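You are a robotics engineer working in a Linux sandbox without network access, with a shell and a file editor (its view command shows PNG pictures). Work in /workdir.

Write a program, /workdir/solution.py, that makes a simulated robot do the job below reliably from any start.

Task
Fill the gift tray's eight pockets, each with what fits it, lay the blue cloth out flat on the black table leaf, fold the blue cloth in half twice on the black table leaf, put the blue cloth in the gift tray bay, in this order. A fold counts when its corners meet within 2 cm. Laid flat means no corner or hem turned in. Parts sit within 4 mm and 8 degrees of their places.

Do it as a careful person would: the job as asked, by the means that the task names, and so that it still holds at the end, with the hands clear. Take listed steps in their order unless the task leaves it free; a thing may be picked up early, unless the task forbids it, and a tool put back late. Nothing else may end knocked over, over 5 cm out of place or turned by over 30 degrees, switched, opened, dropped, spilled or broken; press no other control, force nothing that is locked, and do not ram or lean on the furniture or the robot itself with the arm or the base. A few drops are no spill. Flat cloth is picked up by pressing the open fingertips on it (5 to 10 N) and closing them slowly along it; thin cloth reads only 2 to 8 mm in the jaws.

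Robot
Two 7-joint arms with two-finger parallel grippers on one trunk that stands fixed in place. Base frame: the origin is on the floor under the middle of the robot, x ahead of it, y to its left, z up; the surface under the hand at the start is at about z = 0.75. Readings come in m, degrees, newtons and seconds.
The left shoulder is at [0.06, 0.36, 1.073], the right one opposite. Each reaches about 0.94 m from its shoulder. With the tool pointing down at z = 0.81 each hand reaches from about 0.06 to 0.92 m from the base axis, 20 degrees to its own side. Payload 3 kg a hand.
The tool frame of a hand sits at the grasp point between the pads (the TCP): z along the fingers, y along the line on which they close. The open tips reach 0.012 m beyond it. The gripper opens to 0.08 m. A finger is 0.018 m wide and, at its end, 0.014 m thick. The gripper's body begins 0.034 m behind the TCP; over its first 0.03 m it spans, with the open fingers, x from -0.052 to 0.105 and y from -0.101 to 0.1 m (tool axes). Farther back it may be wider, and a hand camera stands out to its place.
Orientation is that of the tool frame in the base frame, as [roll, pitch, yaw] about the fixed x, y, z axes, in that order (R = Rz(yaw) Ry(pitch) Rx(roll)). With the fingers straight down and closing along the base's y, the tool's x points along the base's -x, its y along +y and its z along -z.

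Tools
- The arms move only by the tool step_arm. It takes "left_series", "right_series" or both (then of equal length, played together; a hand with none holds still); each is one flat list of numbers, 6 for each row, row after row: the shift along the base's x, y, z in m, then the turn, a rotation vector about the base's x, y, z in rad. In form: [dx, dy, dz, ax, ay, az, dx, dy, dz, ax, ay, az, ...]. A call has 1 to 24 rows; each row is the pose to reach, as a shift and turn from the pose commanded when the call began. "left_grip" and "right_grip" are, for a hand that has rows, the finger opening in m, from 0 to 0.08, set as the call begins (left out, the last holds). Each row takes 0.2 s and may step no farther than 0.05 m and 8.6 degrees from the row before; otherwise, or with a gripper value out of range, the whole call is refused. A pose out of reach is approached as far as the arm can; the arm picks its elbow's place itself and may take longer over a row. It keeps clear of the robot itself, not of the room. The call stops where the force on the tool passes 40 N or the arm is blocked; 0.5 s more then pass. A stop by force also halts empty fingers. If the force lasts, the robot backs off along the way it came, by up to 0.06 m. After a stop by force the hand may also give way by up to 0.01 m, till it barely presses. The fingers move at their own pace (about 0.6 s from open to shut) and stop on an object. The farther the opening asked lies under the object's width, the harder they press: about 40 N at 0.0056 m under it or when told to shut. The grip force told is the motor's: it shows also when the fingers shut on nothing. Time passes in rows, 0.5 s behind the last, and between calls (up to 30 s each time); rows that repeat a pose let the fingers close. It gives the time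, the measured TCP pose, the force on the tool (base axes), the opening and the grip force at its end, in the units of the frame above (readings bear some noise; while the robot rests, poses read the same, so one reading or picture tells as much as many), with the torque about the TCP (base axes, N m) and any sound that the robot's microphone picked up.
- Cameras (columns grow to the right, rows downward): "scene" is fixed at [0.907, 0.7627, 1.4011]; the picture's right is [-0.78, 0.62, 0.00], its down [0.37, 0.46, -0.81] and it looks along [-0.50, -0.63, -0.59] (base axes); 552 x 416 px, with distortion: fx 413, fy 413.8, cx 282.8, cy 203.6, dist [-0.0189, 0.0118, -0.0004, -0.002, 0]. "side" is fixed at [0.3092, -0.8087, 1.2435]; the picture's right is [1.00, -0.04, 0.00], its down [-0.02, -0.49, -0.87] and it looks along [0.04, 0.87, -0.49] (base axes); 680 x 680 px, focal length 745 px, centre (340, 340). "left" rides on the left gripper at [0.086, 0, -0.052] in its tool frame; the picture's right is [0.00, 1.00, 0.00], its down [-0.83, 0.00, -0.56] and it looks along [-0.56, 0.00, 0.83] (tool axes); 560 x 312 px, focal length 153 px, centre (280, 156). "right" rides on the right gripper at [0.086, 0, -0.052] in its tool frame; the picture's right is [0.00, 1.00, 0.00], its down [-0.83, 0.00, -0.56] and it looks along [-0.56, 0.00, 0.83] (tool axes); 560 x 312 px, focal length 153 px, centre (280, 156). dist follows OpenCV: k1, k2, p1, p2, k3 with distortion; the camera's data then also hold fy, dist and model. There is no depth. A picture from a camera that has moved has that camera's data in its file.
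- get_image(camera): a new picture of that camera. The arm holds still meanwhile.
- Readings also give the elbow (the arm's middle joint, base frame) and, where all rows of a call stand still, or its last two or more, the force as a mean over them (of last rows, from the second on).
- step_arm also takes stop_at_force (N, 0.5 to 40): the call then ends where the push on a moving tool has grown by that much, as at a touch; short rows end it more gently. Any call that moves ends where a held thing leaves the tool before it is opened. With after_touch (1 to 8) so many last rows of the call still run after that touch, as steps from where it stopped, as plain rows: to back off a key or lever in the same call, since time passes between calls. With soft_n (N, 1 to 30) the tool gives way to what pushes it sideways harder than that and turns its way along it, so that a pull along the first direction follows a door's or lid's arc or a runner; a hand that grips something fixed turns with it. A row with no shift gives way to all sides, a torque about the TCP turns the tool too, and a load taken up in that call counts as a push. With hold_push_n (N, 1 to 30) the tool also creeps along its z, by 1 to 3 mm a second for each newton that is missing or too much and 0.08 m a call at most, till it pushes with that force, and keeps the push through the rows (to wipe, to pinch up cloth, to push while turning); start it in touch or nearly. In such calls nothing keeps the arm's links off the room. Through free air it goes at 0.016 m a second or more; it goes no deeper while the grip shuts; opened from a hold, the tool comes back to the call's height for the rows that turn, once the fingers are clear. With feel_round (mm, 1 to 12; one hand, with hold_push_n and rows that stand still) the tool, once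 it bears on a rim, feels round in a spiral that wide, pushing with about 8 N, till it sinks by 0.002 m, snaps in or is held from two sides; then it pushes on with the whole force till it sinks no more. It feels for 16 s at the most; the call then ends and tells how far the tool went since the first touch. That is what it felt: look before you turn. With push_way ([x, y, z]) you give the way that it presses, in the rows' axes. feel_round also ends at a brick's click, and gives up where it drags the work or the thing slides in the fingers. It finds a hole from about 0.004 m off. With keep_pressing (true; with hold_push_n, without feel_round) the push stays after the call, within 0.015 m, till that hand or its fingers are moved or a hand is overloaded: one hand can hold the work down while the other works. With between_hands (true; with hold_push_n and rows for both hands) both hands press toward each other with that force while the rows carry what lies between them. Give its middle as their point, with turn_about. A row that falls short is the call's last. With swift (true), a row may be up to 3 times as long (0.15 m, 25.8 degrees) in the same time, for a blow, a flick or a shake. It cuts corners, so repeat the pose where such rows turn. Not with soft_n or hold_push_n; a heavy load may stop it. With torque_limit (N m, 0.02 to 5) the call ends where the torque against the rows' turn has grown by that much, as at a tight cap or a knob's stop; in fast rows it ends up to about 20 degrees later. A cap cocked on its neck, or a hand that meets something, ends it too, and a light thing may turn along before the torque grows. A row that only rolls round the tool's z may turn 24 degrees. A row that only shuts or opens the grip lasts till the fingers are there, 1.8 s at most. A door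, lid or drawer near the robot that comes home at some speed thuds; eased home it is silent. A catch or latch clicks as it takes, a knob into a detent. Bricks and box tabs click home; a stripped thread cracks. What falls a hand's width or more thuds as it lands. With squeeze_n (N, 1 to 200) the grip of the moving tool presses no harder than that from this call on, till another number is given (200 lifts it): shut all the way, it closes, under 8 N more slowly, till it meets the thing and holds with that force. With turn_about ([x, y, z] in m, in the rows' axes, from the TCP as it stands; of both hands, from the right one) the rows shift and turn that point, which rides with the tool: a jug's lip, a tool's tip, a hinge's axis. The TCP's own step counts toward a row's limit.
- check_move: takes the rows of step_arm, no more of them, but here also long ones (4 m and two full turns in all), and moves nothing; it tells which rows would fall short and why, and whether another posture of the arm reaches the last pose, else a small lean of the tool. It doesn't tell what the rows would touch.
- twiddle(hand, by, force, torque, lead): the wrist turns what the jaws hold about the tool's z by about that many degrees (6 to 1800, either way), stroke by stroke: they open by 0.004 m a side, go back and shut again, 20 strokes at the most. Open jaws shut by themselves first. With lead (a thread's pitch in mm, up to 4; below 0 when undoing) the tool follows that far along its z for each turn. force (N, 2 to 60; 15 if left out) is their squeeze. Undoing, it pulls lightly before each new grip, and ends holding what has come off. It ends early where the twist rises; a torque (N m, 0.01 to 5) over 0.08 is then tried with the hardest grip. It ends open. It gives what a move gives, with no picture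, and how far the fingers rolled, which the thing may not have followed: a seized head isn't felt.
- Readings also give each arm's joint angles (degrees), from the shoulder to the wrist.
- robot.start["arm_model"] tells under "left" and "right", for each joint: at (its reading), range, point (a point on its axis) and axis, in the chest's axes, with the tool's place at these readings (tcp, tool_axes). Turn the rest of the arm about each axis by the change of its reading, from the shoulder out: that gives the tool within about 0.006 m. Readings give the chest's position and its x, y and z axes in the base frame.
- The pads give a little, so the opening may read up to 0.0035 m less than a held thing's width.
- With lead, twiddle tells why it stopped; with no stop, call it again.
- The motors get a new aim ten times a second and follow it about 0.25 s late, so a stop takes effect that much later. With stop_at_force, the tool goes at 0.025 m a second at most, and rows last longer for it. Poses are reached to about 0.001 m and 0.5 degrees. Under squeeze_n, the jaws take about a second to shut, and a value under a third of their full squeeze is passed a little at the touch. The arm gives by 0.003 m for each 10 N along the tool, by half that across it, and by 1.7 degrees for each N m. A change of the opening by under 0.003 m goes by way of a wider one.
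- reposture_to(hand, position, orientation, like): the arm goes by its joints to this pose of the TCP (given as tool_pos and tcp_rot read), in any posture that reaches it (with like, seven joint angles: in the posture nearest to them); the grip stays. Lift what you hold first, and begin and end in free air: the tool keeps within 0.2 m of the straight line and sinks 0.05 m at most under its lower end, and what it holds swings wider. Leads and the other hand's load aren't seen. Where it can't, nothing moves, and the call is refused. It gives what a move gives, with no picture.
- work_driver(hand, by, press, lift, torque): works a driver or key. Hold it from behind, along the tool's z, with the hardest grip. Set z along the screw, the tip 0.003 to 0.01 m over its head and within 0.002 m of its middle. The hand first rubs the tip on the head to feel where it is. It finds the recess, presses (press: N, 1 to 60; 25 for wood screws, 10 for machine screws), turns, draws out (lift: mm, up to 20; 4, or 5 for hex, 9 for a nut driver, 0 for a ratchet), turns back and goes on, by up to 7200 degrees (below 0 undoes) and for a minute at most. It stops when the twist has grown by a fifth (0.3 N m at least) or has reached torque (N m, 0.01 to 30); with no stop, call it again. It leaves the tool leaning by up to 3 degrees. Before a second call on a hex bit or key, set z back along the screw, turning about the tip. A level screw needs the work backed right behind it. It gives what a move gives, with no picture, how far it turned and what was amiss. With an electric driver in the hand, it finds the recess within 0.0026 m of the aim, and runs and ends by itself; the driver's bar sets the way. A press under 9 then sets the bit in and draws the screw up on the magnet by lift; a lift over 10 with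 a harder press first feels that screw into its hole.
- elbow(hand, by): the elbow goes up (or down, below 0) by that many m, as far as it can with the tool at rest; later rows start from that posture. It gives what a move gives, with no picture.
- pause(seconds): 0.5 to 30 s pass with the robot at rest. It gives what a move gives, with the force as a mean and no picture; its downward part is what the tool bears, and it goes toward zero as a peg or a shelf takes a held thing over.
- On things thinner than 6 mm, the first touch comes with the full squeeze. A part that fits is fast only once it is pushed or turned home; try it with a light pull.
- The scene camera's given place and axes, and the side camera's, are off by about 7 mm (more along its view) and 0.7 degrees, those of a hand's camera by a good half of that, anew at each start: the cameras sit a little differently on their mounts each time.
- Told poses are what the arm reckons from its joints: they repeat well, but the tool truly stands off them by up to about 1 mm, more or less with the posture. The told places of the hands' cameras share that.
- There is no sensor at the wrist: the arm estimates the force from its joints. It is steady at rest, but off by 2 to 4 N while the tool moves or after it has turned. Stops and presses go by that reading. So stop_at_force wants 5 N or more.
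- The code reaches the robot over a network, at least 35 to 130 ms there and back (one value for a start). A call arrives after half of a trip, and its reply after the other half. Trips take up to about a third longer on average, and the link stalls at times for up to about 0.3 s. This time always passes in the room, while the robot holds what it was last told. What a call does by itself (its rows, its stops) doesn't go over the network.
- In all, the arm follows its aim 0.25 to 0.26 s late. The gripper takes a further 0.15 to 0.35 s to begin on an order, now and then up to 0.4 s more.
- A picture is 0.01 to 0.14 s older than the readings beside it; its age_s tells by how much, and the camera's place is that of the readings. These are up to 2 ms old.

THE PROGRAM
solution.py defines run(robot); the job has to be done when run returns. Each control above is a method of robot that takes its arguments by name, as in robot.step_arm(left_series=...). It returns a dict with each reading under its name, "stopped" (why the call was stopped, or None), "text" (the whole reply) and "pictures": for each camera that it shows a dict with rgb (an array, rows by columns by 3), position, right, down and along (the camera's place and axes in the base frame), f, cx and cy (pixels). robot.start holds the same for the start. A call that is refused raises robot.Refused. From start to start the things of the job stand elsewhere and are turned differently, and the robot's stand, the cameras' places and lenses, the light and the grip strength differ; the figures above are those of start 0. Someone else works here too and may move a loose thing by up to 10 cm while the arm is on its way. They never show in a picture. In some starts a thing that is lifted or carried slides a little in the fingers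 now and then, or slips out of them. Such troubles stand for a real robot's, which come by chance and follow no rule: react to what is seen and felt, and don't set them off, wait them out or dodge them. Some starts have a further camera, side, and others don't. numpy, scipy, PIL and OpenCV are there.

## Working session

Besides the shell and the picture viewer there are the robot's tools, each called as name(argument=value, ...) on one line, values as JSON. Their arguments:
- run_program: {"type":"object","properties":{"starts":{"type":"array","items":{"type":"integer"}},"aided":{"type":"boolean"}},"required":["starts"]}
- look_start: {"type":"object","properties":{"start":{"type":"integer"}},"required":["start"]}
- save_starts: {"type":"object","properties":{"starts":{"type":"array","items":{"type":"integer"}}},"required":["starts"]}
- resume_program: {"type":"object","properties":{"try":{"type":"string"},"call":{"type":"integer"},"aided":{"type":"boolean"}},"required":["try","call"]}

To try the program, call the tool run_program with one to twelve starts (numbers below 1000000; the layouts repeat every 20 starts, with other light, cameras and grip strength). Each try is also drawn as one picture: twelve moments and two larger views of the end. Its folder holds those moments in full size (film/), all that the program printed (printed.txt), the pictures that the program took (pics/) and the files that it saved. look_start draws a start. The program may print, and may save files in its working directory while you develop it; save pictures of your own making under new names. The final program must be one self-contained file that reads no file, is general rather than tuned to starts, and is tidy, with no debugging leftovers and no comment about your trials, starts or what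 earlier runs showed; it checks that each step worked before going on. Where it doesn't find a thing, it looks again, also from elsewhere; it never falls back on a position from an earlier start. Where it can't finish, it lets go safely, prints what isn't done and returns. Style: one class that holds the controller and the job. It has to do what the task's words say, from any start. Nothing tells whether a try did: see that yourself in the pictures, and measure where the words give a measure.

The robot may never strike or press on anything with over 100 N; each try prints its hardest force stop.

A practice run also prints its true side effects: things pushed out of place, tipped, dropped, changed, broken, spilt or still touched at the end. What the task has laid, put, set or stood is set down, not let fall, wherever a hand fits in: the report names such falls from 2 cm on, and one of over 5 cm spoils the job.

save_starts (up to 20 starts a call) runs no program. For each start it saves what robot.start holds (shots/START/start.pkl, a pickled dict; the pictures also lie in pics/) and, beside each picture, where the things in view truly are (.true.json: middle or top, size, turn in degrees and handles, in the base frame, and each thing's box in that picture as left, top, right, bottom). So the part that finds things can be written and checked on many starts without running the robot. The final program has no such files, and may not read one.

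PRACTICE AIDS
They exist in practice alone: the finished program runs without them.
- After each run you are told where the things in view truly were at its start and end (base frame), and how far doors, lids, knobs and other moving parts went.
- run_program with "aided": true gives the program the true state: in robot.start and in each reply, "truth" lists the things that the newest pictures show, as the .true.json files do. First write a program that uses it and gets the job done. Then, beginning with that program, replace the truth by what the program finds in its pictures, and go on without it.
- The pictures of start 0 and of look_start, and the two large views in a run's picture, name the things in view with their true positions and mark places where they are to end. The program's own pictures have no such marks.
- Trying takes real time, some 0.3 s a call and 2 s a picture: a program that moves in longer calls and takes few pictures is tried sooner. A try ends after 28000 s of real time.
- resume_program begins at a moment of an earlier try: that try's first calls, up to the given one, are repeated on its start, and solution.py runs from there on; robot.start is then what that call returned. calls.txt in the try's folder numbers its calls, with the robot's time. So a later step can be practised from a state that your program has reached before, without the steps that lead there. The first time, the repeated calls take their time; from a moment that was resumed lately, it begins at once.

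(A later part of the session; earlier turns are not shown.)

```bash
cd /workdir; cat src/f_parts.py
```

```text
    # ------------------------------------------------------------------ the parts

    def seat(self, name, turn=0.0):
        """The pose of the part's body in its pocket, turned by that much against the tray."""
        part = PARTS[name]
        spot = part.pocket - self.heading(turn) * (part.nose or (0,))[0] / 2
        return np.r_[self.to_base(self.tray, np.r_[spot, TRAY_FLOOR]), self.tray[3] + turn, 0]

    def holding_pose(self, hand, name, pose, grip):
        """Where the hand is when it holds the part, lying at that pose, by its top."""
        z = pose[2] + PARTS[name].body[2] - GRIP_DEPTH + self.heading(abs(grip.lean)) @ (TIP, 0.005)
        return self.hand_pose(hand, np.r_[pose[:2], z], pose[3] + grip.turn, grip.lean)

    def grip_strain(self, hand, name, pose, grip):
        held = self.holding_pose(hand, name, pose, grip)
        return max(self.strain(hand, held), self.strain(hand, held + HOVER))

    def clutter(self, name, pose, view):
        """The spots round a part where the fingers would meet the cloth or another part."""
        spots = self.grid(pose[:2], (0.14, 0.14), 0.002)
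        colours = [CLOTH_COLOUR] + [part.colour for other, part in PARTS.items() if other != name]
        chart = self.chart(view, np.max([self.likeness(view, colour) for colour in colours], 0), spots, TABLE + 0.015)
        return spots[(chart > 0.6) & (self.outside(spots, pose, PARTS[name].body, pose[3]) > 0.002)]

    def grips(self, hand, name, pose, clutter):
        """The ways in which that hand can pick the part up, each with a cost."""
        part = PARTS[name]
        for turn, lean in product(range(0, 360, 180 if part.nose else 90 if part.turns else 15), LEANS):
            grip = Record(hand=hand, turn=turn, lean=lean, width=part.body[1 - turn // 90 % 2])
            strain = self.grip_strain(hand, name, pose, grip)
            if strain < 1:
                yaw = pose[3] + turn
                crowd = np.clip(0.004 - self.outside(clutter, pose, (0.018, grip.width + 0.042), yaw), 0, 0.008).sum()
                palm = self.to_base(np.r_[pose[:3], yaw, 0], self.box((-0.06, 0.03), (-0.1, 0.1), (0,)))
                beyond = max(0, palm[:, 0].max() - self.leaf[0] - LEAF[0] / 2 - 0.03)
                grip.cost = 4 * strain + abs(lean) / 10 + 20 * crowd + 60 * beyond + abs(self.wrap(yaw, 20) - 20) / 400
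                grip.cost += sum(0.2 + 0.6 * (abs(self.wrap(failed[2] - yaw)) < 40) + 0.3 * (failed[3] == lean)
                                 for failed in self.failed if failed[:2] == (name, hand))
                yield grip

    def seats(self, name, grip):
        """The turns against the tray with which the right hand can set the part in, each after its cost."""
        part = PARTS[name]
        for jaws, half in product(part.jaws, (0, 180)):
            turn = (jaws + half - grip.turn) % 360
            strain = self.grip_strain("right", name, self.seat(name, turn), grip)
            if strain < 1 and (not part.turns or turn % (360 // part.turns) == 0):
                yield 4 * strain + 0.3 * (jaws != part.jaws[0]) + 2 * bool(part.nose and turn), turn

    def plan_grip(self, name, pose, clutter):
        """The best grip: one that takes the part to its pocket, or one that first moves it to a better spot."""
        least = min((cost + abs(lean) / 10 for turn, lean in product(range(0, 360, 90), LEANS)
                     for cost, _ in self.seats(name, Record(turn=turn, lean=lean))), default=0)
        plans = []
        for hand in HANDS:
            for grip in self.grips(hand, name, pose, clutter):
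                ways = [(least + 1.2, None)] + (list(self.seats(name, grip)) if hand == "right" else [])
                plans += [Record(**{**vars(grip), "cost": grip.cost + cost, "seat": turn}) for cost, turn in ways]
        direct = [plan for plan in plans if plan.seat is not None and self.moved.count(name) > 1]
        return min(direct or plans, key=lambda plan: plan.cost, default=None)

    def inspect(self, name, hand, yaw):
        """Looks down on where the part was seen. Returns its pose and the view, or None."""
        self.make_room(hand)
        for _ in range(3):
            self.travel({hand: self.lookout(hand, self.seen[name], 0.18, yaw)}, grip=0.08, rest=1)
            view = self.look(hand)
            pose, score = self.spot_part(name, view, self.seen[name][:2], (0.3, 0.3))
            if score < 0.5:
                break
            moved = np.linalg.norm(pose[:2] - self.seen[name][:2])
            self.seen[name] = pose
            if moved < 0.03:
                pose = self.point_nose(name, self.fit_part(name, [view], pose)[0], view)
                return pose, view
        del self.seen[name]
        return None

    def pick(self, name):
        """Picks the part up. Returns the grip, or None if the hand is still empty."""
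        grip, view = self.plan_grip(name, self.seen[name], np.zeros((0, 2))), None
        for _ in range(2):
            if grip and (view is None or view.hand != grip.hand):
                found = self.inspect(name, grip.hand, np.clip(self.wrap(self.seen[name][3] + grip.turn), -45, 90))
                if not found:
                    return None
                pose, view = found
                if grip.hand == "left" and not self.mount["left"].any():
                    self.calibrate_left(name, pose)
                    pose = self.fit_part(name, [view], pose, reaches=(7, 4, 2))[0]
                grip = self.plan_grip(name, pose, self.clutter(name, pose, view))
        if not grip or view.hand != grip.hand:
            del self.seen[name]
            return None
        above = self.holding_pose(grip.hand, name, pose, grip) + HOVER
        if self.travel({grip.hand: above}, grip=grip.width + 0.014, rest=1):
            pose = self.measure(name, pose, [view, self.look(grip.hand)])
            if pose is not None and self.close_on(name, pose, grip):
                return grip
        self.failed.append((name, grip.hand, *above[3:]))
        return None

    def measure(self, name, pose, views):
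        """The part's exact pose from a view from above and a slanting one; None if they disagree."""
        on_leaf, share = self.fit_part(name, views, self.at_height(pose, TABLE + 0.001))
        if share < 0.7:
            seeds = [pose, np.r_[self.spot_part(name, views[1], pose[:2], (0.14, 0.14))[0][:3], pose[3:]]]
            raised, better = self.fit_part(name, views, pose, (0.01, 0.01, 0.03, 10, 15), seeds=seeds, reaches=(6, 4, 3, 2))
            if better > 0.6 and TABLE + 0.002 < raised[2] < TABLE + 0.035:
                return raised
        return self.at_height(on_leaf, TABLE) if share > 0.55 else None

    def close_on(self, name, pose, grip):
        """Goes down on the part, shuts the fingers, notes how it lies between them, and lifts."""
        hand, held = grip.hand, self.holding_pose(grip.hand, name, pose, grip)
        held[3] = self.wrap(held[3], self.pose[hand][3])
        if self.lower(hand, held + HOVER / 3) and self.lower(hand, held, step=0.005, stop_at_force=9):
            self.go(hand, grip=0, squeeze_n=200)
            grip.pose, grip.tool = pose, np.r_[self.measured(hand)[0], self.pose[hand][3:]]
            grip.sight = self.sight(name, grip, self.look(hand))
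            if grip.sight is not None and abs(grip.sight) < 0.005:
                return self.go(hand, held + HOVER / 2, step=0.007) or self.go(hand, held + HOVER)
            self.go(hand, grip=grip.width + 0.014)
        self.go(hand, self.at_height(self.pose[hand], TRAVEL))
        return False

    def carried(self, grip):
        """The pose of the held part if it has not slid."""
        now = np.r_[self.measured(grip.hand)[0], self.pose[grip.hand][3:]]
        return np.r_[self.to_base(now, self.to_own(grip.tool, grip.pose[:3]) * [1, 0, 1]), now[3] - grip.turn, 0]

    def sight(self, name, grip, view):
        """How far the held part seems shifted from where it should be; None if it is gone."""
        if abs(self.gap(grip.hand) + 0.0015 - grip.width) > 0.003:
            return None
        expected = self.carried(grip)
        pose, share = self.fit_part(name, [view], expected, (0.005, 0.005, 0, 0, 0), reaches=(7, 4, 2.5))
        return (pose - expected)[:2] @ self.heading(self.pose[grip.hand][3]) if share > 0.4 else None

    def holds(self, name, grip, view):
        """Whether the part is still in the fingers the way it was gripped."""
        sight = self.sight(name, grip, view)
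        return sight is not None and abs(sight - grip.sight) < 0.003

    def free_spot(self, hand):
        """A bare spot on the leaf that both hands reach."""
        self.travel({hand: np.r_[self.in_reach(hand, np.array([self.leaf[0], 0.12])), TABLE + 0.22, 0, self.pose[hand][4]]})
        view, spots = self.look(hand), self.grid((self.leaf[0], 0.1), (0.4, 0.8), 0.004)
        bare = (self.chart(view, self.bare(view), spots, TABLE) > 0.5) & (self.outside(spots, self.leaf, LEAF) < -0.01)
        room = 0.004 * ndimage.distance_transform_edt(bare & (self.outside(spots, self.tray, TRAY, self.tray[3]) > 0))
        far = np.max([np.linalg.norm(spots - self.shoulder(h)[:2], axis=2) for h in HANDS], 0)
        score = np.minimum(room, 0.075) - 0.05 * far - np.maximum(far - 0.73, 0)
        return spots.reshape(-1, 2)[score.argmax()]

    def set_down(self, name, grip):
        """Sets the held part on a bare spot, turned so that the right hand can pack it from there."""
        hand, spot = grip.hand, self.free_spot(grip.hand)
        poses = [np.r_[spot, TABLE, self.tray[3] + turn, 0] for turn in (0, 180, 90, 270)]
        pose = min(poses, key=lambda at: round(self.grip_strain(hand, name, at, grip), 1))
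        held = self.holding_pose(hand, name, pose, grip)
        self.travel({hand: held + HOVER / 2})
        self.go(hand, held - HOVER / 40, step=0.004, stop_at_force=6)
        self.go(hand, grip=grip.width + 0.014)
        self.go(hand, self.at_height(self.pose[hand], TRAVEL))
        self.seen[name] = pose
        self.moved.append(name)

    def insert(self, name, grip):
        """Carries the held part to its pocket and sets it in. False if it is still in the hand."""
        hand = grip.hand
        for _ in range(3):
            held = self.holding_pose(hand, name, self.seat(name, grip.seat), grip)
            if not self.travel({hand: held + HOVER}, rest=1):
                return False
            view = self.look(hand)
            if not self.holds(name, grip, view):
                return False
            pose, share = self.fit_tray([view], self.tray, self.solids(name, self.carried(grip)), reaches=(4, 2))
            if share > 0.65:
                self.tray = pose
                break
            self.find_tray()
        else:
            return False
        goal = self.holding_pose(hand, name, self.seat(name, grip.seat), grip)
        goal[3] = self.wrap(goal[3], held[3])
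        goal[:2] -= self.carried(grip)[:2] - self.measured(hand)[0][:2]
        if not self.sink(name, goal):
            return False
        self.go(hand, grip=grip.width + 0.0035)
        self.go(hand, self.pose[hand] + HOVER / 2, held + HOVER, rest=1)
        return True

    def sink(self, name, goal):
        """Lowers the held part into its pocket, feeling round for it if the part lands on the rim."""
        hand, over = "right", goal[2] + FOAM_TOP - TRAY_FLOOR + 0.003
        tips = self.heading(abs(goal[4])) @ (TIP, 0.009) + 0.0012
        lowest = max(goal[2], TABLE + tips + (FOAM_TOP if PARTS[name].nose else TRAY_RIM))
        for shift in ((0, 0), (2, 0), (-2, 0), (0, 1.5), (0, -1.5), (4, 0), (-4, 0), (2, 1.5), (-2, -1.5)):
            if not self.settle(hand, np.r_[self.to_base(goal, np.r_[shift, 0] / 1000)[:2], over, goal[3:]]):
                return False
            for _ in range(2):
                self.lower(hand, self.at_height(self.pose[hand], lowest), step=0.002, stop_at_force=6)
                if self.measured(hand)[0][2] < lowest + 0.0012:
                    return True
            if self.measured(hand)[0][2] < goal[2] + (0.0025 if PARTS[name].nose else 0.004):
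                return True
            self.go(hand, self.at_height(self.pose[hand], over))
        return False

    def seated(self, name, view):
        """Whether the view from above shows the part in its pocket."""
        part = PARTS[name]
        for turn in (0, 180) if part.nose else (0,):
            seat = self.seat(name, turn)
            pose, share = self.fit_part(name, [view], seat, (0.005, 0.005, 0, 5, 0), FOAM_TOP - TRAY_FLOOR, reaches=(2,))
            patch, z = self.grid(seat[:2], (0.016, 0.016), 0.002), seat[2] + part.body[2]
            colour = self.likeness(view, part.colour)
            if name in ("hook box", "screw vial"):
                colour = self.likeness(view, ((90, 375), (0, 0.45), (1.2, 2)))
            if (share > 0.5 and self.chart(view, colour, patch, z).mean() > 0.3
                    and np.linalg.norm((pose - seat)[:2]) < 0.0035 and abs(pose[3] - seat[3]) < 6
                    and self.point_nose(name, seat, view)[3] == seat[3]):
                return True
        return False

    def check_pockets(self, names):
        """Looks down on the foam and notes which of these parts sit in their pockets."""
        self.make_room("right")
        doubted = set(names)
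        self.packed |= doubted
        for attempt in range(3):
            spot = np.multiply(PARTS[min(doubted)].pocket, attempt > 0) + [0, np.mean(FOAM_Y) * (attempt == 0)]
            self.travel({"right": self.lookout("right", self.to_base(self.tray, np.r_[spot, 0]), 0.165 + 0.01 * attempt)}, rest=1)
            view = self.look("right")
            pose = self.spot_tray(view, self.tray)
            if pose is None or self.fit_tray([view], pose, reaches=(2,))[1] < 0.55:
                self.find_tray()
                continue
            self.tray = pose
            doubted = {name for name in doubted if not self.seated(name, view)}
            if not doubted:
                break
        self.packed -= doubted

    def pack(self, name):
        """One try at bringing the part nearer to its pocket or into it."""
        grip = self.pick(name)
        if not grip:
            return
        del self.seen[name]
        if grip.seat is not None and self.insert(name, grip):
            self.check_pockets([name])
        elif self.gap(grip.hand) > 0.008:
            self.set_down(name, grip)

    def fill_pockets(self):
        surveys = 0
        for name in PARTS:
            for _ in range(8):
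                if name not in self.seen:
                    self.survey(surveys)
                    surveys += 1
                if name in self.seen:
                    self.pack(name)
                if name in self.packed:
                    break
```

```bash
cd /workdir; cat src/g_cloth_see.py src/h_cloth.py src/z_run.py
```

```text
    # ------------------------------------------------------------------ seeing the cloth

    def cloth_mask(self, view, spots, z=TABLE + 0.002):
        """The spots that the cloth covers on the leaf, as the view shows it."""
        blue = self.chart(view, view.rgb[..., 2] - view.rgb[..., 0], spots, z)
        sure = self.chart(view, self.likeness(view, CLOTH_COLOUR), spots, z) > 0.5
        tray = self.to_base(self.tray, self.box(*np.outer(TRAY / 2 + 0.002, (-1, 1)), (0, TRAY_RIM)))
        free = self.chart(view, self.shade(view, [tray]), spots, z) < 0.5
        sure &= free & (self.outside(spots, self.leaf, LEAF) < 0)
        if not sure.any():
            return sure
        blobs, count = ndimage.label(ndimage.binary_opening(free & (blue > 0.45 * np.median(blue[sure])), iterations=2))
        largest = np.bincount(blobs[sure], minlength=count + 2)[1:].argmax() + 1
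        return ndimage.binary_fill_holes(blobs == largest)

    def trace(self, mask, spots):
        """The shape in a map of 1 mm cells: its area, middle, outline (anticlockwise) and tips, and the rectangle
        round it: centre, size (the shorter side first) and yaw (of the shorter side)."""
        contour = max(cv2.findContours(mask.astype(np.uint8), cv2.RETR_EXTERNAL, cv2.CHAIN_APPROX_NONE)[0], key=len)
        ring = ndimage.gaussian_filter1d(spots[contour[:, 0, 1], contour[:, 0, 0]], 1, axis=0, mode="wrap")
        outline = self.along(ring, 0.001)[0]
        centre, size, yaw = cv2.minAreaRect((outline * 1000).astype(np.float32))
        return Record(mask=mask, spots=spots, area=mask.sum() * 1e-6, middle=spots[mask].mean(0), outline=outline,
                      tips=self.tips(outline), centre=np.array(centre) / 1000, size=np.sort(size) / 1000,
                      yaw=yaw + 90 * (size[0] > size[1]))

    def tips(self, outline):
        """The points of an outline that may be corners, each with how blunt and crooked it is."""
        ahead, behind = np.roll(outline, -14, 0) - outline, np.roll(outline, 14, 0) - outline
        angles = (self.bearing(behind.T) - self.bearing(ahead.T)) % 360
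        tips = []
        for index in np.flatnonzero((angles < 135) & (angles == ndimage.minimum_filter1d(angles, 29, mode="wrap"))):
            arms = [outline.take(index + way * np.arange(5, 27), 0, mode="wrap") for way in (1, -1)]
            lines = [np.polyfit(np.arange(len(arm)), arm, 1) for arm in arms]
            ways = [slope / np.linalg.norm(slope) for slope, _ in lines]
            angle = (self.bearing(ways[1]) - self.bearing(ways[0])) % 360
            if 25 < angle < 135:
                place = lines[0][1] + ways[0] * np.linalg.solve(np.c_[ways[0], -ways[1]], lines[1][1] - lines[0][1])[0]
                blunt = np.linalg.norm(outline - place, axis=1).min()
                crooked = sum(np.std(arm @ [-way[1], way[0]]) for arm, way in zip(arms, ways))
                inward = self.bearing(ways[0] + ways[1])
                radius = blunt / (1 / np.sin(np.radians(angle / 2)) - 1)
                faults = (angle - 92) / 10, (78 - angle) / 20, (radius - 0.007) / 0.003, (crooked - 0.0005) / 0.0004
                tips.append(Record(index=index, place=place + max(0, blunt - 0.002) * self.heading(inward), angle=angle,
                                   inward=inward, doubt=np.maximum(faults, 0).sum()))
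        for outward in (-120, -60, 60, 120):
            index = (outline @ self.heading(outward)).argmax()
            if all(np.linalg.norm(tip.place - outline[index]) > 0.03 for tip in tips):
                tips.append(Record(index=index, place=outline[index], angle=135, inward=outward + 180, doubt=6))
        return tips

    def find_tip(self, cloth, place, inward):
        """The tip of the cloth that is most like one expected at that place."""
        return min(cloth.tips, key=lambda tip: (np.linalg.norm(tip.place - place) / 0.015 + min(tip.doubt, 4) / 2
                                                + abs(self.wrap(tip.inward - inward)) / 30))

    @staticmethod
    def fills(cloth, least, most, share):
        """Whether the cloth's shape is a rectangle of a size between these two."""
        return bool((cloth.size > least).all() and (cloth.size < most).all() and cloth.area > share * cloth.size.prod())

    def is_flat(self, cloth):
        corners = [tip for tip in cloth.tips if tip.doubt < 3 and np.linalg.norm(tip.place - cloth.centre) > 0.66 * CLOTH]
        return len(corners) == 4 and cloth.area > 0.94 * CLOTH ** 2 and self.fills(cloth, CLOTH - 0.009, CLOTH + 0.016, 0.92)

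    def is_strip(self, cloth):
        return self.fills(cloth, (CLOTH / 2 - 0.01, CLOTH - 0.01), (CLOTH / 2 + 0.01, CLOTH + 0.014), 0.9)

    def is_square(self, cloth):
        return self.fills(cloth, CLOTH / 2 - 0.012, CLOTH / 2 + 0.014, 0.87)

    def see_cloth(self):
        """Looks down on the cloth, searching the leaf for it if need be, and returns its shape."""
        self.make_room("right")
        places = [self.cloth_at] + [self.leaf + [0, y] for y in (0, 0.3, -0.3)]
        for _ in range(7):
            if not places:
                break
            place = places.pop(0)
            self.travel({"right": self.lookout("right", place, 0.32)}, grip=0.08, rest=1)
            spots = self.grid((self.leaf[0], place[1]), (0.5, 0.8), 0.001)
            mask = self.cloth_mask(self.look("right"), spots)
            if mask.sum() > 4000:
                cloth = self.trace(mask, spots)
                self.cloth_at = cloth.middle
                if np.linalg.norm(cloth.middle - place) < 0.06:
                    return cloth
                places.insert(0, cloth.middle)
        raise RuntimeError("the blue cloth was not found")

    # ------------------------------------------------------------------ holding the cloth

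    def level(self, hands, z, **options):
        return self.move({hand: [self.at_height(self.pose[hand], z)] for hand in hands}, **options)

    def stay(self, hands, **options):
        return self.move({hand: [self.pose[hand]] for hand in hands}, **options)

    def press(self, poses, opening, push):
        """Sets the fingertips on the cloth at these poses and presses them down."""
        if not self.travel({hand: self.at_height(pose, TOUCH + 0.05) for hand, pose in poses.items()}, grip=opening):
            return False
        self.level(poses, TOUCH + 0.006, step=0.005, stop_at_force=10)
        return (self.stay(poses, rest=3, hold_push_n=push)
                and all(np.linalg.norm((self.pose[hand] - pose)[:3]) < 0.02 for hand, pose in poses.items()))

    def pinch(self, poses, opening=0.04, thickness=ONE_PLY):
        """Pinches the cloth up at these poses. If a hand has less than that in its jaws, all let go again."""
        if self.press(poses, opening, 7):
            self.stay(poses, rest=1, hold_push_n=7, grip=0, squeeze_n=7.5)
            self.stay(poses, rest=1, hold_push_n=4, grip=0, squeeze_n=30)
            if self.has_cloth(poses, thickness):
                return True
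            self.smooth_out(poses, opening)
        self.level(poses, TRAVEL, step=0.02)
        return False

    def has_cloth(self, hands, thickness=ONE_PLY):
        return all(thickness < self.gap(hand) < 0.014 for hand in hands)

    def let_go(self, hands):
        self.stay(hands, grip=0.016)
        self.level(hands, TRAVEL, step=0.02)
        return True

    def smooth_out(self, hands, opening=0.042, draw=0.0):
        """Lets go by opening the fingers while they press, which undoes the pleat, and draws the cloth ahead."""
        self.stay(hands, rest=2, hold_push_n=5)
        self.stay(hands, rest=1, hold_push_n=5, grip=opening)
        if draw:
            self.move({hand: [self.pose[hand] + [draw, 0, 0, 0, 0]] for hand in hands}, step=0.006, hold_push_n=5)
        self.level(hands, TRAVEL, step=0.02)
        return True

    def abreast(self, hold, station):
        """The poses of the holding hands, back to back about a station (x, y, z, bearing from right to left)."""
        bearing = station[3]
        return {hand: np.r_[station[:2] + SIDE[hand] * hold.span / 2 * self.heading(bearing), station[2],
                            (bearing - 180, hold.lean) if hand == "left" else (bearing, 0)] for hand in hold.hands}

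    def carry(self, hold, *stations, step=0.02, **options):
        """Takes the hands through these stations. Tells whether they got there with the cloth."""
        way = []
        for station in stations:
            turns = int(abs(station[3] - hold.station[3]) / 7) + 2
            way += [self.abreast(hold, at) for at in np.linspace(hold.station, station, turns)[1:]]
            hold.station = np.array(station)
        return (self.move({hand: [poses[hand] for poses in way] for hand in hold.hands}, step=step, **options)
                and self.has_cloth(hold.hands))

    def lift(self, hold):
        x, y, z, bearing = hold.station
        return self.carry(hold, (x, y, max(z, TOUCH + hold.hang - 0.02), bearing), step=0.015)

    def swing_down(self, hold, end, bearing, way=1, drag=0.05, floor=0.0):
        """Lays the hanging cloth down along an arc, so that it trails behind the hands, which stop at end."""
        ahead, angles = way * self.heading(bearing - 90), np.radians(np.arange(0, 91, 10))
        behind = 0.02 + hold.hang * (1 - np.sin(angles)) + (drag - 0.02) * (1 - angles / angles[-1])
        points = [(behind[0], hold.hang + 0.04)] + list(zip(behind, SKIM + (hold.hang - SKIM) * np.cos(angles)))
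        stations = [np.r_[end - back * ahead, TOUCH + floor + z, bearing] for back, z in points + [(0, hold.low)]]
        return self.lift(hold) and self.carry(hold, stations[0], rest=2) and self.carry(hold, *stations[1:])

    def draw_on(self, hold, end):
        """Lowers the hanging cloth in front of the leaf and draws it on over the edge, which irons it."""
        edge = self.leaf[0] - LEAF[0] / 2
        x = edge - np.clip((edge - STAND) / 4, 0.02, 0.035)
        shoulder = self.shoulder("left")
        y = min(end[1], shoulder[1] - 0.11 - np.sqrt(max(0, 0.27 ** 2 - (x - shoulder[0]) ** 2)))
        skim = TOUCH + SKIM
        return (self.lift(hold) and self.carry(hold, (x, y, TOUCH + hold.hang + 0.03, 90), rest=2)
                and self.carry(hold, (x, y, skim, 90), (edge, (y + end[1]) / 2, skim, 90), (edge + 0.03, end[1], skim, 90),
                               (end[0] - 0.05, end[1], skim, 90), (*end, TOUCH + hold.low, 90)))

    def put_back(self):
        """Sets the cloth down on the leaf if a hand still holds it."""
        hands = [hand for hand in HANDS if self.has_cloth([hand])]
        if not hands:
            return
        self.level(HANDS, TABLE + 0.37, step=0.03)
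        back = self.spot[0] - np.mean([self.pose[hand][0] for hand in hands])
        self.move({hand: [self.pose[hand] + [back, 0, 0, 0, 0]] for hand in HANDS}, step=0.03)
        hand = hands[-1]
        self.stay(set(HANDS) - {hand}, grip=0.04)
        self.make_room(hand)
        way = [np.r_[self.spot + [0, 0.07 + y * SIDE[hand]], z, -45 * SIDE[hand], 0]
               for y, z in ((-0.17, TABLE + 0.37), (-0.17, TABLE + 0.33), (0.15, TOUCH + SKIM), (0.18, TOUCH + 0.006))]
        if self.go(hand, *way, step=0.025) or self.pose[hand][0] > self.leaf[0] - 0.1:
            self.go(hand, self.at_height(self.pose[hand], TOUCH + 0.006), stop_at_force=10)
            self.smooth_out([hand])

    # ------------------------------------------------------------------ laying the cloth flat

    def choose_hem(self, cloth, draped):
        """The two tips that most likely end one hem, for the left and the right hand. What trailed in a drape lies best."""
        choices = []
        for right, left in permutations(cloth.tips, 2):
            length = (left.index - right.index) % len(cloth.outline) * 0.001
            chord = np.linalg.norm(left.place - right.place)
            cost = min(right.doubt, 4) + min(left.doubt, 4) + self.chance.uniform(0, 0.8)
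            cost += np.interp(length, (0.26, 0.3, 0.5), (0, 2.5, 6))
            cost += np.interp(chord, (0.12, 0.15, 0.21, 0.27, 0.31), (9, 1.5, 0, 0, 6))
            cost += 8 * draped * ((left.place + right.place) / 2 - cloth.middle)[0]
            choices.append((cost, left, right))
        return min(choices, key=lambda choice: choice[0])[1:]

    def slide(self, cloth, *way):
        """Presses on the cloth and takes it along a way of (place of its middle, turn). Returns its shape afterward."""
        depth = ndimage.distance_transform_edt(cloth.mask) - 500 * np.linalg.norm(cloth.spots - cloth.middle, axis=2)
        pivot = cloth.spots.reshape(-1, 2)[depth.argmax()]
        hand = "left" if pivot[1] > 0.12 and self.strain("left", np.r_[pivot, TRAVEL, -45, 0]) < 0.3 else "right"
        turn = way[-1][1]
        yaw = self.wrap(-turn, self.bearing(self.spot - self.shoulder(hand)[:2]) - 45 * SIDE[hand] - turn / 2, 180)
        self.make_room(hand)
        if self.press({hand: np.r_[pivot, TOUCH, yaw, 0]}, np.clip(cloth.size[0] - 0.09, 0.03, 0.08), 6):
            self.go(hand, *(np.r_[self.to_base(np.r_[place, self.pose[hand][2], to, 0], np.r_[pivot - cloth.middle, 0]), yaw + to, 0]
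                            for place, to in way), step=0.01, hold_push_n=self.PU)
        self.level([hand], TRAVEL, step=0.02)
        self.cloth_at = self.pose[hand][:2]
        return self.see_cloth()

    def arrange(self, cloth, tips):
        """Turns and slides the cloth till the two tips lie abreast on the far side of the work spot. Returns them, or None."""
        goal = self.spot + [CLOTH / 2 - 0.025, 0]
        for _ in range(4):
            left, right = (tip.place for tip in tips)
            turn, middle = self.wrap(90 - self.bearing(left - right)), (left + right) / 2
            if abs(turn) < 25 and np.linalg.norm(middle - goal) < 0.08 and max(left[0], right[0]) < goal[0] + 0.035:
                return tips
            turned = self.axes(np.r_[0, 0, 0, turn, 0])[:2, :2]
            way = [(self.spot + CLEAR, 0), (self.spot + CLEAR, turn)] if abs(turn) > 25 else []
            before, cloth = cloth, self.slide(cloth, *way, (goal - turned @ (middle - cloth.middle), turn))
            tips = [self.find_tip(cloth, cloth.middle + turned @ (tip.place - before.middle), tip.inward + turn) for tip in tips]
        return None

    def iron(self, cloth, side):
        """Slides the side of the cloth that faces that way out over the leaf's edge and back, which draws it flat."""
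        turn = self.wrap(180 - side)
        if abs(turn) > 45:
            cloth = self.slide(cloth, (self.spot + CLEAR, 0), (self.spot + CLEAR, turn))
        turn = self.wrap(-cloth.yaw, 0, 90)
        out = np.array([self.leaf[0] - LEAF[0] / 2 + 0.035, self.spot[1]])
        return self.slide(cloth, (self.spot, turn), (out, turn), (out, turn), (out, turn), (self.spot + [0.01, 0], turn))

    def take_hem(self, cloth, tips):
        """Pinches both tips, deeper each time that a hand stays empty. Returns the hold, or None."""
        for depth in CORNER_INSET + np.array([0, 0.005, 0.012]):
            tips = self.arrange(cloth, tips)
            if not tips:
                break
            left, right = (tip.place + depth * self.heading(tip.inward) for tip in tips)
            station = np.r_[(left + right) / 2, TOUCH, np.clip(self.bearing(left - right), 50, 130)]
            hold = Record(hands=HANDS, span=max(np.linalg.norm(left - right), 0.12), lean=0, hang=CLOTH, low=self.LOW, station=station)
            if self.take_crease(hold, 0.04, ONE_PLY):
                return hold
            cloth = self.see_cloth()
            tips = [self.find_tip(cloth, tip.place, tip.inward) for tip in tips]
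        return None

    def drape(self, cloth, tips):
        """Lifts the cloth by two tips, draws it taut between them and lays it out on the work spot. The hands land
        with a step backward, so that the hem ahead of them is not dragged under."""
        hold = self.take_hem(cloth, tips)
        if not (hold and self.lift(hold) and self.carry(hold, np.r_[self.spot, hold.station[2] + 0.04, 90])):
            return False
        hold.span = CLOTH
        self.carry(hold, hold.station, step=0.004, stop_at_force=6)
        hold.span = self.pose["left"][1] - self.pose["right"][1] - self.SL
        end, self.cloth_at = self.spot + [0.085, 0], self.spot
        return (self.draw_on(hold, end) and self.carry(hold, np.r_[end - [self.BK, 0], TOUCH + 0.002, 90], step=0.006)
                and self.smooth_out(HANDS, draw=self.DR))

    def lay_flat(self):
        """Drapes the cloth by one hem after another till it lies flat. Returns its shape, or None."""
        for count in range(12):
            cloth = self.see_cloth()
            if self.is_flat(cloth):
                return cloth
            tips = self.choose_hem(cloth, count > 0)
            self.arrange(cloth, *tips)
            if not self.drape(tips):
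                self.put_back()
        return None

    # ------------------------------------------------------------------ folding and packing the cloth

    def take_crease(self, hold, opening, thickness):
        """Pinches a pleat up at the hold's station; the hands line up apart before they close in."""
        above = self.at_height(hold.station, TRAVEL)
        if len(hold.hands) > 1 and hold.span < 0.18:
            self.travel(self.abreast(Record(**{**vars(hold), "span": 0.24}), above), grip=opening)
            self.move({hand: [pose] for hand, pose in self.abreast(hold, above).items()}, step=0.015)
        return self.pinch(self.abreast(hold, hold.station), opening, thickness)

    def fold_once(self, cloth):
        """Lifts the flat cloth by its middle line and lays it down doubled, aslant for the next fold."""
        bearing = self.wrap(cloth.yaw, 90, 90)
        middle = cloth.centre - 0.0045 * self.heading(bearing - 90)
        hold = Record(hands=HANDS, span=CLOTH - 0.045, lean=0, hang=0.11, low=0.012, station=np.r_[middle, TOUCH, bearing])
        return (self.take_crease(hold, 0.036, ONE_PLY) and self.swing_down(hold, self.spot + [0.035, 0.06], 135)
                and self.let_go(HANDS))

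    def fold_again(self, strip):
        """Lifts both plies of the strip by its middle and lays it down doubled, with the new crease standing up."""
        bearing = self.wrap(strip.yaw, 90, 180)
        middle = strip.centre - 0.005 * self.heading(bearing - 90) - 0.003 * self.heading(bearing)
        hold = Record(hands=HANDS, span=0.102, lean=-16, hang=0.1, low=0.005, station=np.r_[middle, TOUCH, bearing])
        done = (self.take_crease(hold, 0.066, TWO_PLIES) and self.draw_on(hold, self.spot + [0.03, 0])
                and self.let_go(HANDS))
        if not any(self.has_cloth([hand]) for hand in HANDS):
            hold.span = 0.24
            self.carry(hold, self.at_height(hold.station, TRAVEL))
        return done

    def fold(self):
        """Lays the cloth flat and folds it twice, afresh if a fold comes out crooked. Returns its shape, or None."""
        for _ in range(4):
            cloth = self.lay_flat()
            if cloth is None:
                return None
            for step, was, wanted in ((self.fold_once, self.is_flat, self.is_strip), (self.fold_again, self.is_strip, self.is_square)):
                for _ in range(3):
                    if was(cloth):
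                        if not step(cloth):
                            self.put_back()
                        cloth = self.see_cloth()
                if not wanted(cloth):
                    break
            else:
                return cloth
        return None

    def move_folded(self, cloth, middle, yaw, floor):
        """Takes the folded cloth by its standing crease and lays it down about middle, the crease toward yaw."""
        ahead = self.wrap(cloth.yaw, 0, 90)
        own = (cloth.outline - cloth.centre) @ np.c_[self.heading(ahead), self.heading(ahead + 90)]
        crease = cloth.centre + (own[np.abs(own[:, 1]) < 0.02, 0].max() - 0.015) * self.heading(ahead)
        hold = Record(hands=["right"], span=0, lean=0, hang=0.095, low=0.012, station=np.r_[crease, TOUCH, ahead + 90])
        return (self.take_crease(hold, 0.06, TWO_PLIES)
                and self.swing_down(hold, middle + 0.05 * self.heading(yaw), yaw + 90, floor=floor) and self.let_go(hold.hands))

    def choose_spot(self):
        """The spot on the leaf for the work on the cloth: before the robot, and clear of the tray."""
        corners = self.to_base(self.tray, self.box(*np.outer(TRAY / 2, (-1, 1)), (0,)))
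        self.spot = self.cloth_at = np.array([self.leaf[0] - 0.02, max(0, corners[:, 1].max() + CLOTH / 2 + 0.04)])

    def run(self):
        self.find_leaf_and_tray()
        self.calibrate_right()
        self.fill_pockets()
        self.choose_spot()


def run(robot):
    GiftTrayPacker(robot).run()
```

```bash
cd /workdir; cat solution.py; echo ------; cat sol_full.py; echo ------; cat devlog.py; echo -----; cat exp.py | head -60; echo ----; cat lg.py; echo ----; cat sh.py; echo ---; cat cm.py; echo ---; cat su.py
```

```text
import sys; sys.path.insert(0,'/workdir')
from exp import *
def run(robot):
    g=resume(robot,'022'); g.choose_spot()
    try:
        c=g.see_cloth()
        for g.LOW,g.BK in((.004,0),(.02,.012)):
            t=sorted(sorted(c.tips,key=lambda t:t.place[0]-.01*t.doubt)[-2:],key=lambda t:-t.place[1])
            if not g.drape(c,t): break
            c=g.iron(g.see_cloth(),0)
            if not g.is_flat(c): c=g.iron(c,180)
    except Exception: log(traceback.format_exc()); print('EXC')
------
import sys; sys.path.insert(0,'/workdir')
from exp import *
def run(robot):
    t=time.time(); g=watch(make(robot,CQ))
    try:
        g.run(); log('NOTE packed',len(g.packed),g.robot.calls)
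        c=g.fold()
        if c:
            B=g.to_base(g.tray,[0,BAY_Y,0])[:2]; g.nyaw=g.wrap(g.tray[3],0,90)
            if not g.move_folded(c,B,g.nyaw,TRAY_FLOOR): g.put_back()
            g.travel({'right':g.lookout('right',B,.22)}); snap(g,'bay','right')
    except Exception: log(traceback.format_exc()); print('EXC')
    print(len(g.packed),round(time.time()-t),g.robot.calls)
------
import pickle, time, numpy as np, functools, traceback
import core
from core import *
np.set_printoptions(precision=4,suppress=True,linewidth=200)
LOG=None
def log(*a):
    global LOG
    LOG=LOG or open('log.txt','w'); print(*a,file=LOG,flush=True)
def short(x):
    if isinstance(x,Record): return f'v{x.n}' if hasattr(x,'rgb') else 'cloth' if hasattr(x,'outline') else '{'+', '.join(f'{k}={short(v)}' for k,v in vars(x).items())+'}'
    if isinstance(x,np.ndarray): return str(np.round(x,4).tolist()) if x.size<13 else f'arr{x.shape}'
    if isinstance(x,(list,tuple)): return '('+', '.join(map(short,x[:8]))+')'
    if isinstance(x,dict): return '{'+', '.join(f'{k}:{short(v)}' for k,v in x.items())+'}'
    if isinstance(x,(float,np.floating)): return f'{x:.4g}'
    return str(x)
class Spy:
    def __init__(s,r): s.r=r; s.n=0; s.calls=0; s.last={}; s.T={t['name']:t for t in r.start.get('truth',[])}; s.g=None; s.Refused=r.Refused; s.start=r.start
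    def __getattr__(s,k):
        f=getattr(s.r,k)
        def call(**a):
            r=f(**a); s.calls+=1
            if k=='get_image':
                s.T.update({t['name']:t for t in r.get('truth',[])})
                pickle.dump({**r,'last':s.last,'state':s.g and {k:v for k,v in vars(s.g).items() if k in('mount','leaf','tray','packed','pose','spot')}},open(f'p{s.n:03d}.pkl','wb')); s.n+=1
            elif 'left_tool_pos' in r:
                s.last={k:v for k,v in r.items() if k not in('truth','text','pictures')}
                hs=[h for h in HANDS if h+'_series' in a or a.get('hand')==h]
                log('      .',s.calls,r['clock'],*[f"{h[0]} {r[h+'_tool_pos']} F{r[h+'_force']} g{r[h+'_finger_gap']}" for h in hs],{k:v for k,v in a.items() if 'series' not in k} or '',('STOP '+str(r['stopped'])) if r['stopped'] else '',{k:v for k,v in r.items() if not k.startswith(('left','right','chest')) and k not in('text','truth','pictures','clock','stopped')} or '')
            return r
        return call
QUIET='wrap heading bearing axes tool_turn to_base to_own at_height box shoulder hand_pose strain measured gap move send go travel settle in_reach lookout park make_room look camera project shade likeness bare grid chart outside contrast body nose solids along part_outline tray_outline find_edges fit near_bottle seat holding_pose grip_strain clutter grips seats carried run unit'.split()
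def make(robot,quiet=()):
    spy=Spy(robot); g=GiftTrayPacker(spy); spy.g=g; g.depth=0
    look=g.look
    def lk(h): v=look(h); v.n=spy.n-1; return v
    g.look=lk
    def wrapf(k,f):
        def w(*a,**kw):
            g.depth+=1
            try: r=f(*a,**kw)
            finally: g.depth-=1
            if not(k=='spot_part' and r[1]<0.3): log(' '*g.depth+k,short(a),'->',short(r),f'@{spy.calls}')
            return r
        return w
    for k in dir(GiftTrayPacker):
        if k[0]!='_' and k.islower() and k not in QUIET and k not in quiet: setattr(g,k,wrapf(k,getattr(g,k)))
    return g
def resume(robot,run,**k):
    import glob
    g=make(robot,quiet=CQ); f=sorted(glob.glob(f'/workdir/runs/{run}*/p[0-9]*.pkl'))[-1]; d=pickle.load(open(f,'rb')); st=d['state']
    for key in('mount','leaf','tray'): setattr(g,key,st[key])
    g.packed=set(PARTS); g.cloth_at=g.leaf.copy()
    for h in HANDS:
        p,R=g.measured(h); y,l,_=Rotation.from_matrix(R.as_matrix()*[-1,1,-1]).as_euler('ZYX',degrees=True); g.pose[h]=g.hand_pose(h,p,y,l)
    return watch(g)
CQ='stay level tips trace cloth_mask has_cloth abreast fills corner_pose lift'.split()
def watch(g):
    see=g.see_cloth
    def sc(label=''):
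        c=see(); t=g.robot.T.get('blue cloth')
        if t:
            q=np.array(t['own_corners']); c.Q=q[:,:2]; I=lambda a:str((np.array(a)*1e3).round().astype(int).tolist()).replace(' ','')
            kind='FLAT' if GiftTrayPacker.is_flat(g,c) else 'STRIP' if GiftTrayPacker.is_strip(g,c) else 'SQUARE' if GiftTrayPacker.is_square(g,c) else '?'
            D=np.linalg.norm(q[:,None]-q,axis=2); sides=D[range(4),[1,2,3,0]]
            if D.max()<.05: o=q-q.mean(0); x=['s',I(o[:,0]),'t',I(o[:,1]),'z',I(q[:,2]-.75),'MAX',I(D.max())]
            elif np.sort(sides)[1]<.03 and c.size[1]>.22:
                y=g.wrap(c.yaw,45,180); o=g.to_own(np.r_[c.centre,.75,y,0],q); x=['s',I(o[:,0]),'t',I(o[:,1]),'z',I(o[:,2])]
            else: x=[I(sides),*[f"{np.linalg.norm(c.Q-p.place,axis=1).argmin() if np.linalg.norm(c.Q-p.place,axis=1).min()<.012 else '-'}:{p.doubt:.1f}" for p in c.tips if p.doubt<5]]
            log('see' if getattr(g,'quiet_see',0) else 'SEE',g.robot.n-1,label+kind,f'@{g.robot.calls}',t['lies_open'],round(c.area/.0625,2),I(c.size),round(c.area/c.size.prod(),2),f"z{(t['top_z']-.75)*1e3:.0f}",*x)
        return c
    g.see_cloth=sc
    ch=g.choose_hem
    def choose(c,last):
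        l,r=ch(c,last); N=lambda p:np.linalg.norm(c.Q-p.place,axis=1).argmin() if np.linalg.norm(c.Q-p.place,axis=1).min()<.012 else '-'
        if hasattr(c,'Q'): log('NOTE hem',N(l),N(r))
        return l,r
    g.choose_hem=choose
    th=g.take_hem
    def take(*a):
        g.quiet_see=True; h=th(*a); g.quiet_see=False
        if h: log('NOTE held',round(h.span,3),[g.gap(x) for x in HANDS],f'@{g.robot.calls}')
        return h
    g.take_hem=take
    for k in 'pinch take_hem carry find_tip'.split():
        def w(*a,f=getattr(g,k),k=k,**kw):
            r=f(*a,**kw)
            if not r and not(k=='carry' and (a[0].span==.24 or 'stop_at_force' in kw)): log('NOTE no',k,f'@{g.robot.calls}',[g.gap(h) for h in HANDS],(g.reading['stopped'] or '')[:80])
            return r
        setattr(g,k,w)
    return g
-----
from devlog import *
U=lambda v: v/np.linalg.norm(v)
def edge_poses(g,a,b,m,along=.013,inset=.023):
    e=U(b-a); n=np.array([-e[1],e[0]]); n*=np.sign(n@(m-a))
    return {'right':g.hand_pose('right',np.r_[a+e*along+n*inset,TOUCH],g.bearing(e)),'left':g.hand_pose('left',np.r_[b-e*along+n*inset,TOUCH],g.bearing(-e))}
def tip_pose(g,h,tip,other,along=.013,inset=.023):
    yaw=min((tip.inward+45,tip.inward-45),key=lambda y:abs(g.wrap(y-g.bearing(other-tip.place))))
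    return g.hand_pose(h,np.r_[tip.place+along*g.heading(yaw)+inset*g.heading(2*tip.inward-yaw),TOUCH],yaw)
def pair(x,y,z,w): return {'right':np.r_[x,y-w/2,z,90,0],'left':np.r_[x,y+w/2,z,-90,0]}
def both(g,*ps,**k): return g.move({h:[p[h] for p in ps] for h in ps[0]},**k)
def unpinch(g,hs,op=.036,f=5):
    g.shift(hs,(0,0,0),rest=2,hold_push_n=f); g.shift(hs,(0,0,0),rest=1,hold_push_n=f,grip=op); g.level(hs,TRAVEL,step=.02)
def lay(g,spot,w=.212,un=True):
    x0=g.leaf[0]-.17; x1=spot[0]+.097-.017; y=spot[1]
    g.level(HANDS,.86,step=.03); both(g,pair(x0,y,1.02,w),step=.03,rest=3); g.robot.get_image(camera='scene')
    both(g,pair(x0,y,.985,w),pair(x1-.03,y,.785,w),pair(x1,y,.778,w),pair(x1,y,.767,w),step=.025)
    unpinch(g,HANDS) if un else g.let_go(HANDS)
    g.cloth_at=spot
def stretch(g,a,b,L,inset=.03,f=5):
    if a[1]>b[1]: a,b=b,a
    e=U(b-a); d=(L-np.linalg.norm(b-a))/2
    P={'right':g.hand_pose('right',np.r_[a+e*inset,TOUCH],70),'left':g.hand_pose('left',np.r_[b-e*inset,TOUCH],-70)}
    ok=g.press(P,.004,f)
    ok2=g.move({h:[g.pose[h]+np.r_[e*d*SIDE[h],0,0,0]] for h in HANDS},step=.003,hold_push_n=f); g.level(HANDS,TRAVEL,step=.02); log('NOTE stretch',round(d*2e3),ok,ok2)
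def far(c): q=c.Q[np.argsort(c.Q[:,0])[2:]]; return q[np.argsort(q[:,1])]
def near_tip(c,q): return min(c.tips,key=lambda t:np.linalg.norm(t.place-q))
def snap(g,label,cam='scene'):
    g.robot.get_image(camera=cam); t=g.robot.T['blue cloth']; q=np.array(t['own_corners'])
    log('NOTE snap',g.robot.n-1,label,f'@{g.robot.calls}','gaps',[round(g.gap(h)*1e3,1) for h in HANDS],'corners',((q-[0,0,.75])*1e3).round().astype(int).tolist())
def fold1(g,c,op=.036,inset=.02,way=1,un=False):
    q=c.Q[np.argsort(c.Q[:,1])]; a,b=q[:2].mean(0),q[2:].mean(0); e=U(b-a); n=np.array([e[1],-e[0]])*way
    P={'right':g.hand_pose('right',np.r_[a+e*inset,TOUCH],g.bearing(e)),'left':g.hand_pose('left',np.r_[b-e*inset,TOUCH],g.bearing(-e))}
    ok=g.pinch(P,op); log('NOTE pinch',ok,g.gap('left'),g.gap('right'))
    W=lambda s,z:{h:np.r_[P[h][:2]+n*s,z,P[h][3:]] for h in HANDS}
    both(g,W(0,TOUCH+.03),W(-.03,TOUCH+.09),W(-.08,TOUCH+.14),step=.02,rest=3); snap(g,'hang1')
    both(g,W(-.08,TOUCH+.115),W(.03,TOUCH+.018),W(.05,TOUCH+.012),W(.05,TOUCH+.003),step=.015)
    g.smooth_out(HANDS) if un else g.let_go(HANDS,.02)
def rect(g,c):
    (x,y),(w,l),a=cv2.minAreaRect((c.outline*1000).astype(np.float32))
    if w>l: w,l,a=l,w,a+90
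    r=Record(m=np.array([x,y])/1e3,w=w/1e3,l=l/1e3,yaw=g.wrap(a,0,180)); log('NOTE rect',short(r)); return r
def fold2(g,c,op=.07,f=10,way=1,off=0):
    r=rect(g,c); h='right'; n=g.heading(r.yaw+90)*way
    P=g.hand_pose(h,np.r_[r.m+off*g.heading(r.yaw),TOUCH],r.yaw)
    ok=g.pinch({h:P},op,f); log('NOTE pinch',ok,g.gap(h))
    W=lambda s,z:np.r_[P[:2]+n*s,z,P[3:]]
    g.go(h,W(0,TOUCH+.03),W(-.02,TOUCH+.08),W(-.07,TOUCH+.13),step=.015,rest=3); snap(g,'hang2')
    g.go(h,W(-.07,TOUCH+.1),W(.02,TOUCH+.018),W(.04,TOUCH+.012),W(.04,TOUCH+.005),step=.015); snap(g,'laid2')
    g.let_go([h],.03); return W(.04,TOUCH)
def duo(g,m,z,th,d,lean):
    e=g.heading(th)
    return {'right':np.r_[m-e*d/2,z,th,-lean],'left':np.r_[m+e*d/2,z,th-180,-lean]}
def hanglay(g,P,n,hang,s0=-.07,s1=.05,lab='hang',op=.02):
    W=lambda s,z:{h:np.r_[P[h][:2]+n*s,z,P[h][3:]] for h in P}
    ok=both(g,W(0,TOUCH+.03),W(s0*.3,TOUCH+.09),W(s0,TOUCH+hang+.03),step=.015,rest=3); snap(g,lab)
    ok2=both(g,W(s0,TOUCH+hang+.008),W(s1-.02,TOUCH+.018),W(s1,TOUCH+.012),W(s1,TOUCH+.005),step=.015); log('NOTE',ok,ok2)
    g.let_go(list(P),op)
def fold1x(g,c,op=.036,inset=.02,way=1):
    q=c.Q[np.argsort(c.Q[:,0])]; a,b=q[:2].mean(0),q[2:].mean(0); e=U(b-a); n=np.array([-e[1],e[0]])*way
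    P={'right':g.hand_pose('right',np.r_[a+e*inset,TOUCH],g.bearing(e)),'left':g.hand_pose('left',np.r_[b-e*inset,TOUCH],g.bearing(e))}
----
import sys,glob,re
# compact log window: run first_call last_call [regex]
d=glob.glob(f'runs/{sys.argv[1]}*')[0]; a,b=int(sys.argv[2]),int(sys.argv[3]); n=0; out=[]
for l in open(d+'/log.txt'):
    m=re.match(r' +\. (\d+) ',l) or re.search(r'@(\d+)',l)
    if m: n=int(m.group(1))
    if a<=n<=b and 'generator' not in l and (len(sys.argv)<5 or re.search(sys.argv[4],l)):
        l=re.sub(r'pose=.*sight=[-0-9.e]*','',l); l=re.sub(r"stopped in row|the force on the tool changed.*|\{'stops so far.*|\(the readings.*|; the commanded.*|'","",l)
        out.append(re.sub(r'\b0\.','.',l.strip()).replace(', ',',')[:170])
print('\n'.join(out[:45]))
----
import sys
from off import *
ims=[]
for a in sys.argv[1:]:
    run,ids=a.split(':')
    for i in eval(f'np.r_[{ids.replace("-",":")}]'):
        g,v=restore(run,i); im=v.raw.copy(); cv2.putText(im,f'{run}:{i}',(3,305),0,0.5,(255,255,0),1); ims.append(im)
grid(ims,min(3,len(ims)))
---
import sys,re
from cv import *
# compact montage of several runs: one row (or more) each
rows=[]; W=int(sys.argv[2]) if len(sys.argv)>2 else 8
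for d in sorted(glob.glob(f'runs/{sys.argv[1]}*')):
    ims=[]; out=d[5:]+' '
    for l in open(d+'/log.txt').read().split('\n'):
        if l.startswith('SEE'):
            w=l.split(); i=int(w[1]); g,v=restore(d[5:],i)
            ims.append(cv2.resize(draw(g,v,d[-2:]+':'+' '.join(w[1:3]),(.31,.31),.0013),(200,200),interpolation=cv2.INTER_AREA))
            out+=' => '+' '.join(w[1:5]+w[6:7]+(w[9:] if w[9]=='s' else w[9:10])).replace(' ?','')+'\n   '
        elif l.startswith('NOTE'): out+=re.sub(r'@\d+|var |stopped in row|no take_hem.*','',l[5:]).replace('0.00','').replace(', ',',').strip()[:110]+'; '
        elif l.startswith(('Trace','  File','Runtime','Refused')) or 'Error' in l: out+=l[:200]+'\n'
    print(out.rstrip()); rows+=ims+[np.zeros((200,200,3),np.uint8)]*(-len(ims)%W)
grid(rows,W)
---
import sys,glob,re
for d in sorted(glob.glob(f'runs/{sys.argv[1]}*')):
    L=open(d+'/log.txt').read().split('\n'); o=[]
    for l in L:
        m=re.match(r'\s*(\w+) \((\w+)?.*-> (.*) @(\d+)$',l)
        if m:
            k,n,r,c=m.groups()
            if k in('seated','holds','close_on','insert') and r=='False' or k in('pick','inspect') and r=='None': o.append(f'{k}:{n}@{c}')
            if k in('survey','set_down','find_tray'): o.append(f'{k[:5]}@{c}')
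        elif 'STOP' in l: o.append('STOP@'+l.split()[1])
        elif 'feel_round' in l: o.append('feel@'+l.split()[1])
        elif 'Error' in l or 'Refused' in l: o.append(l[:150])
    print(d[5:],' '.join(o))
```

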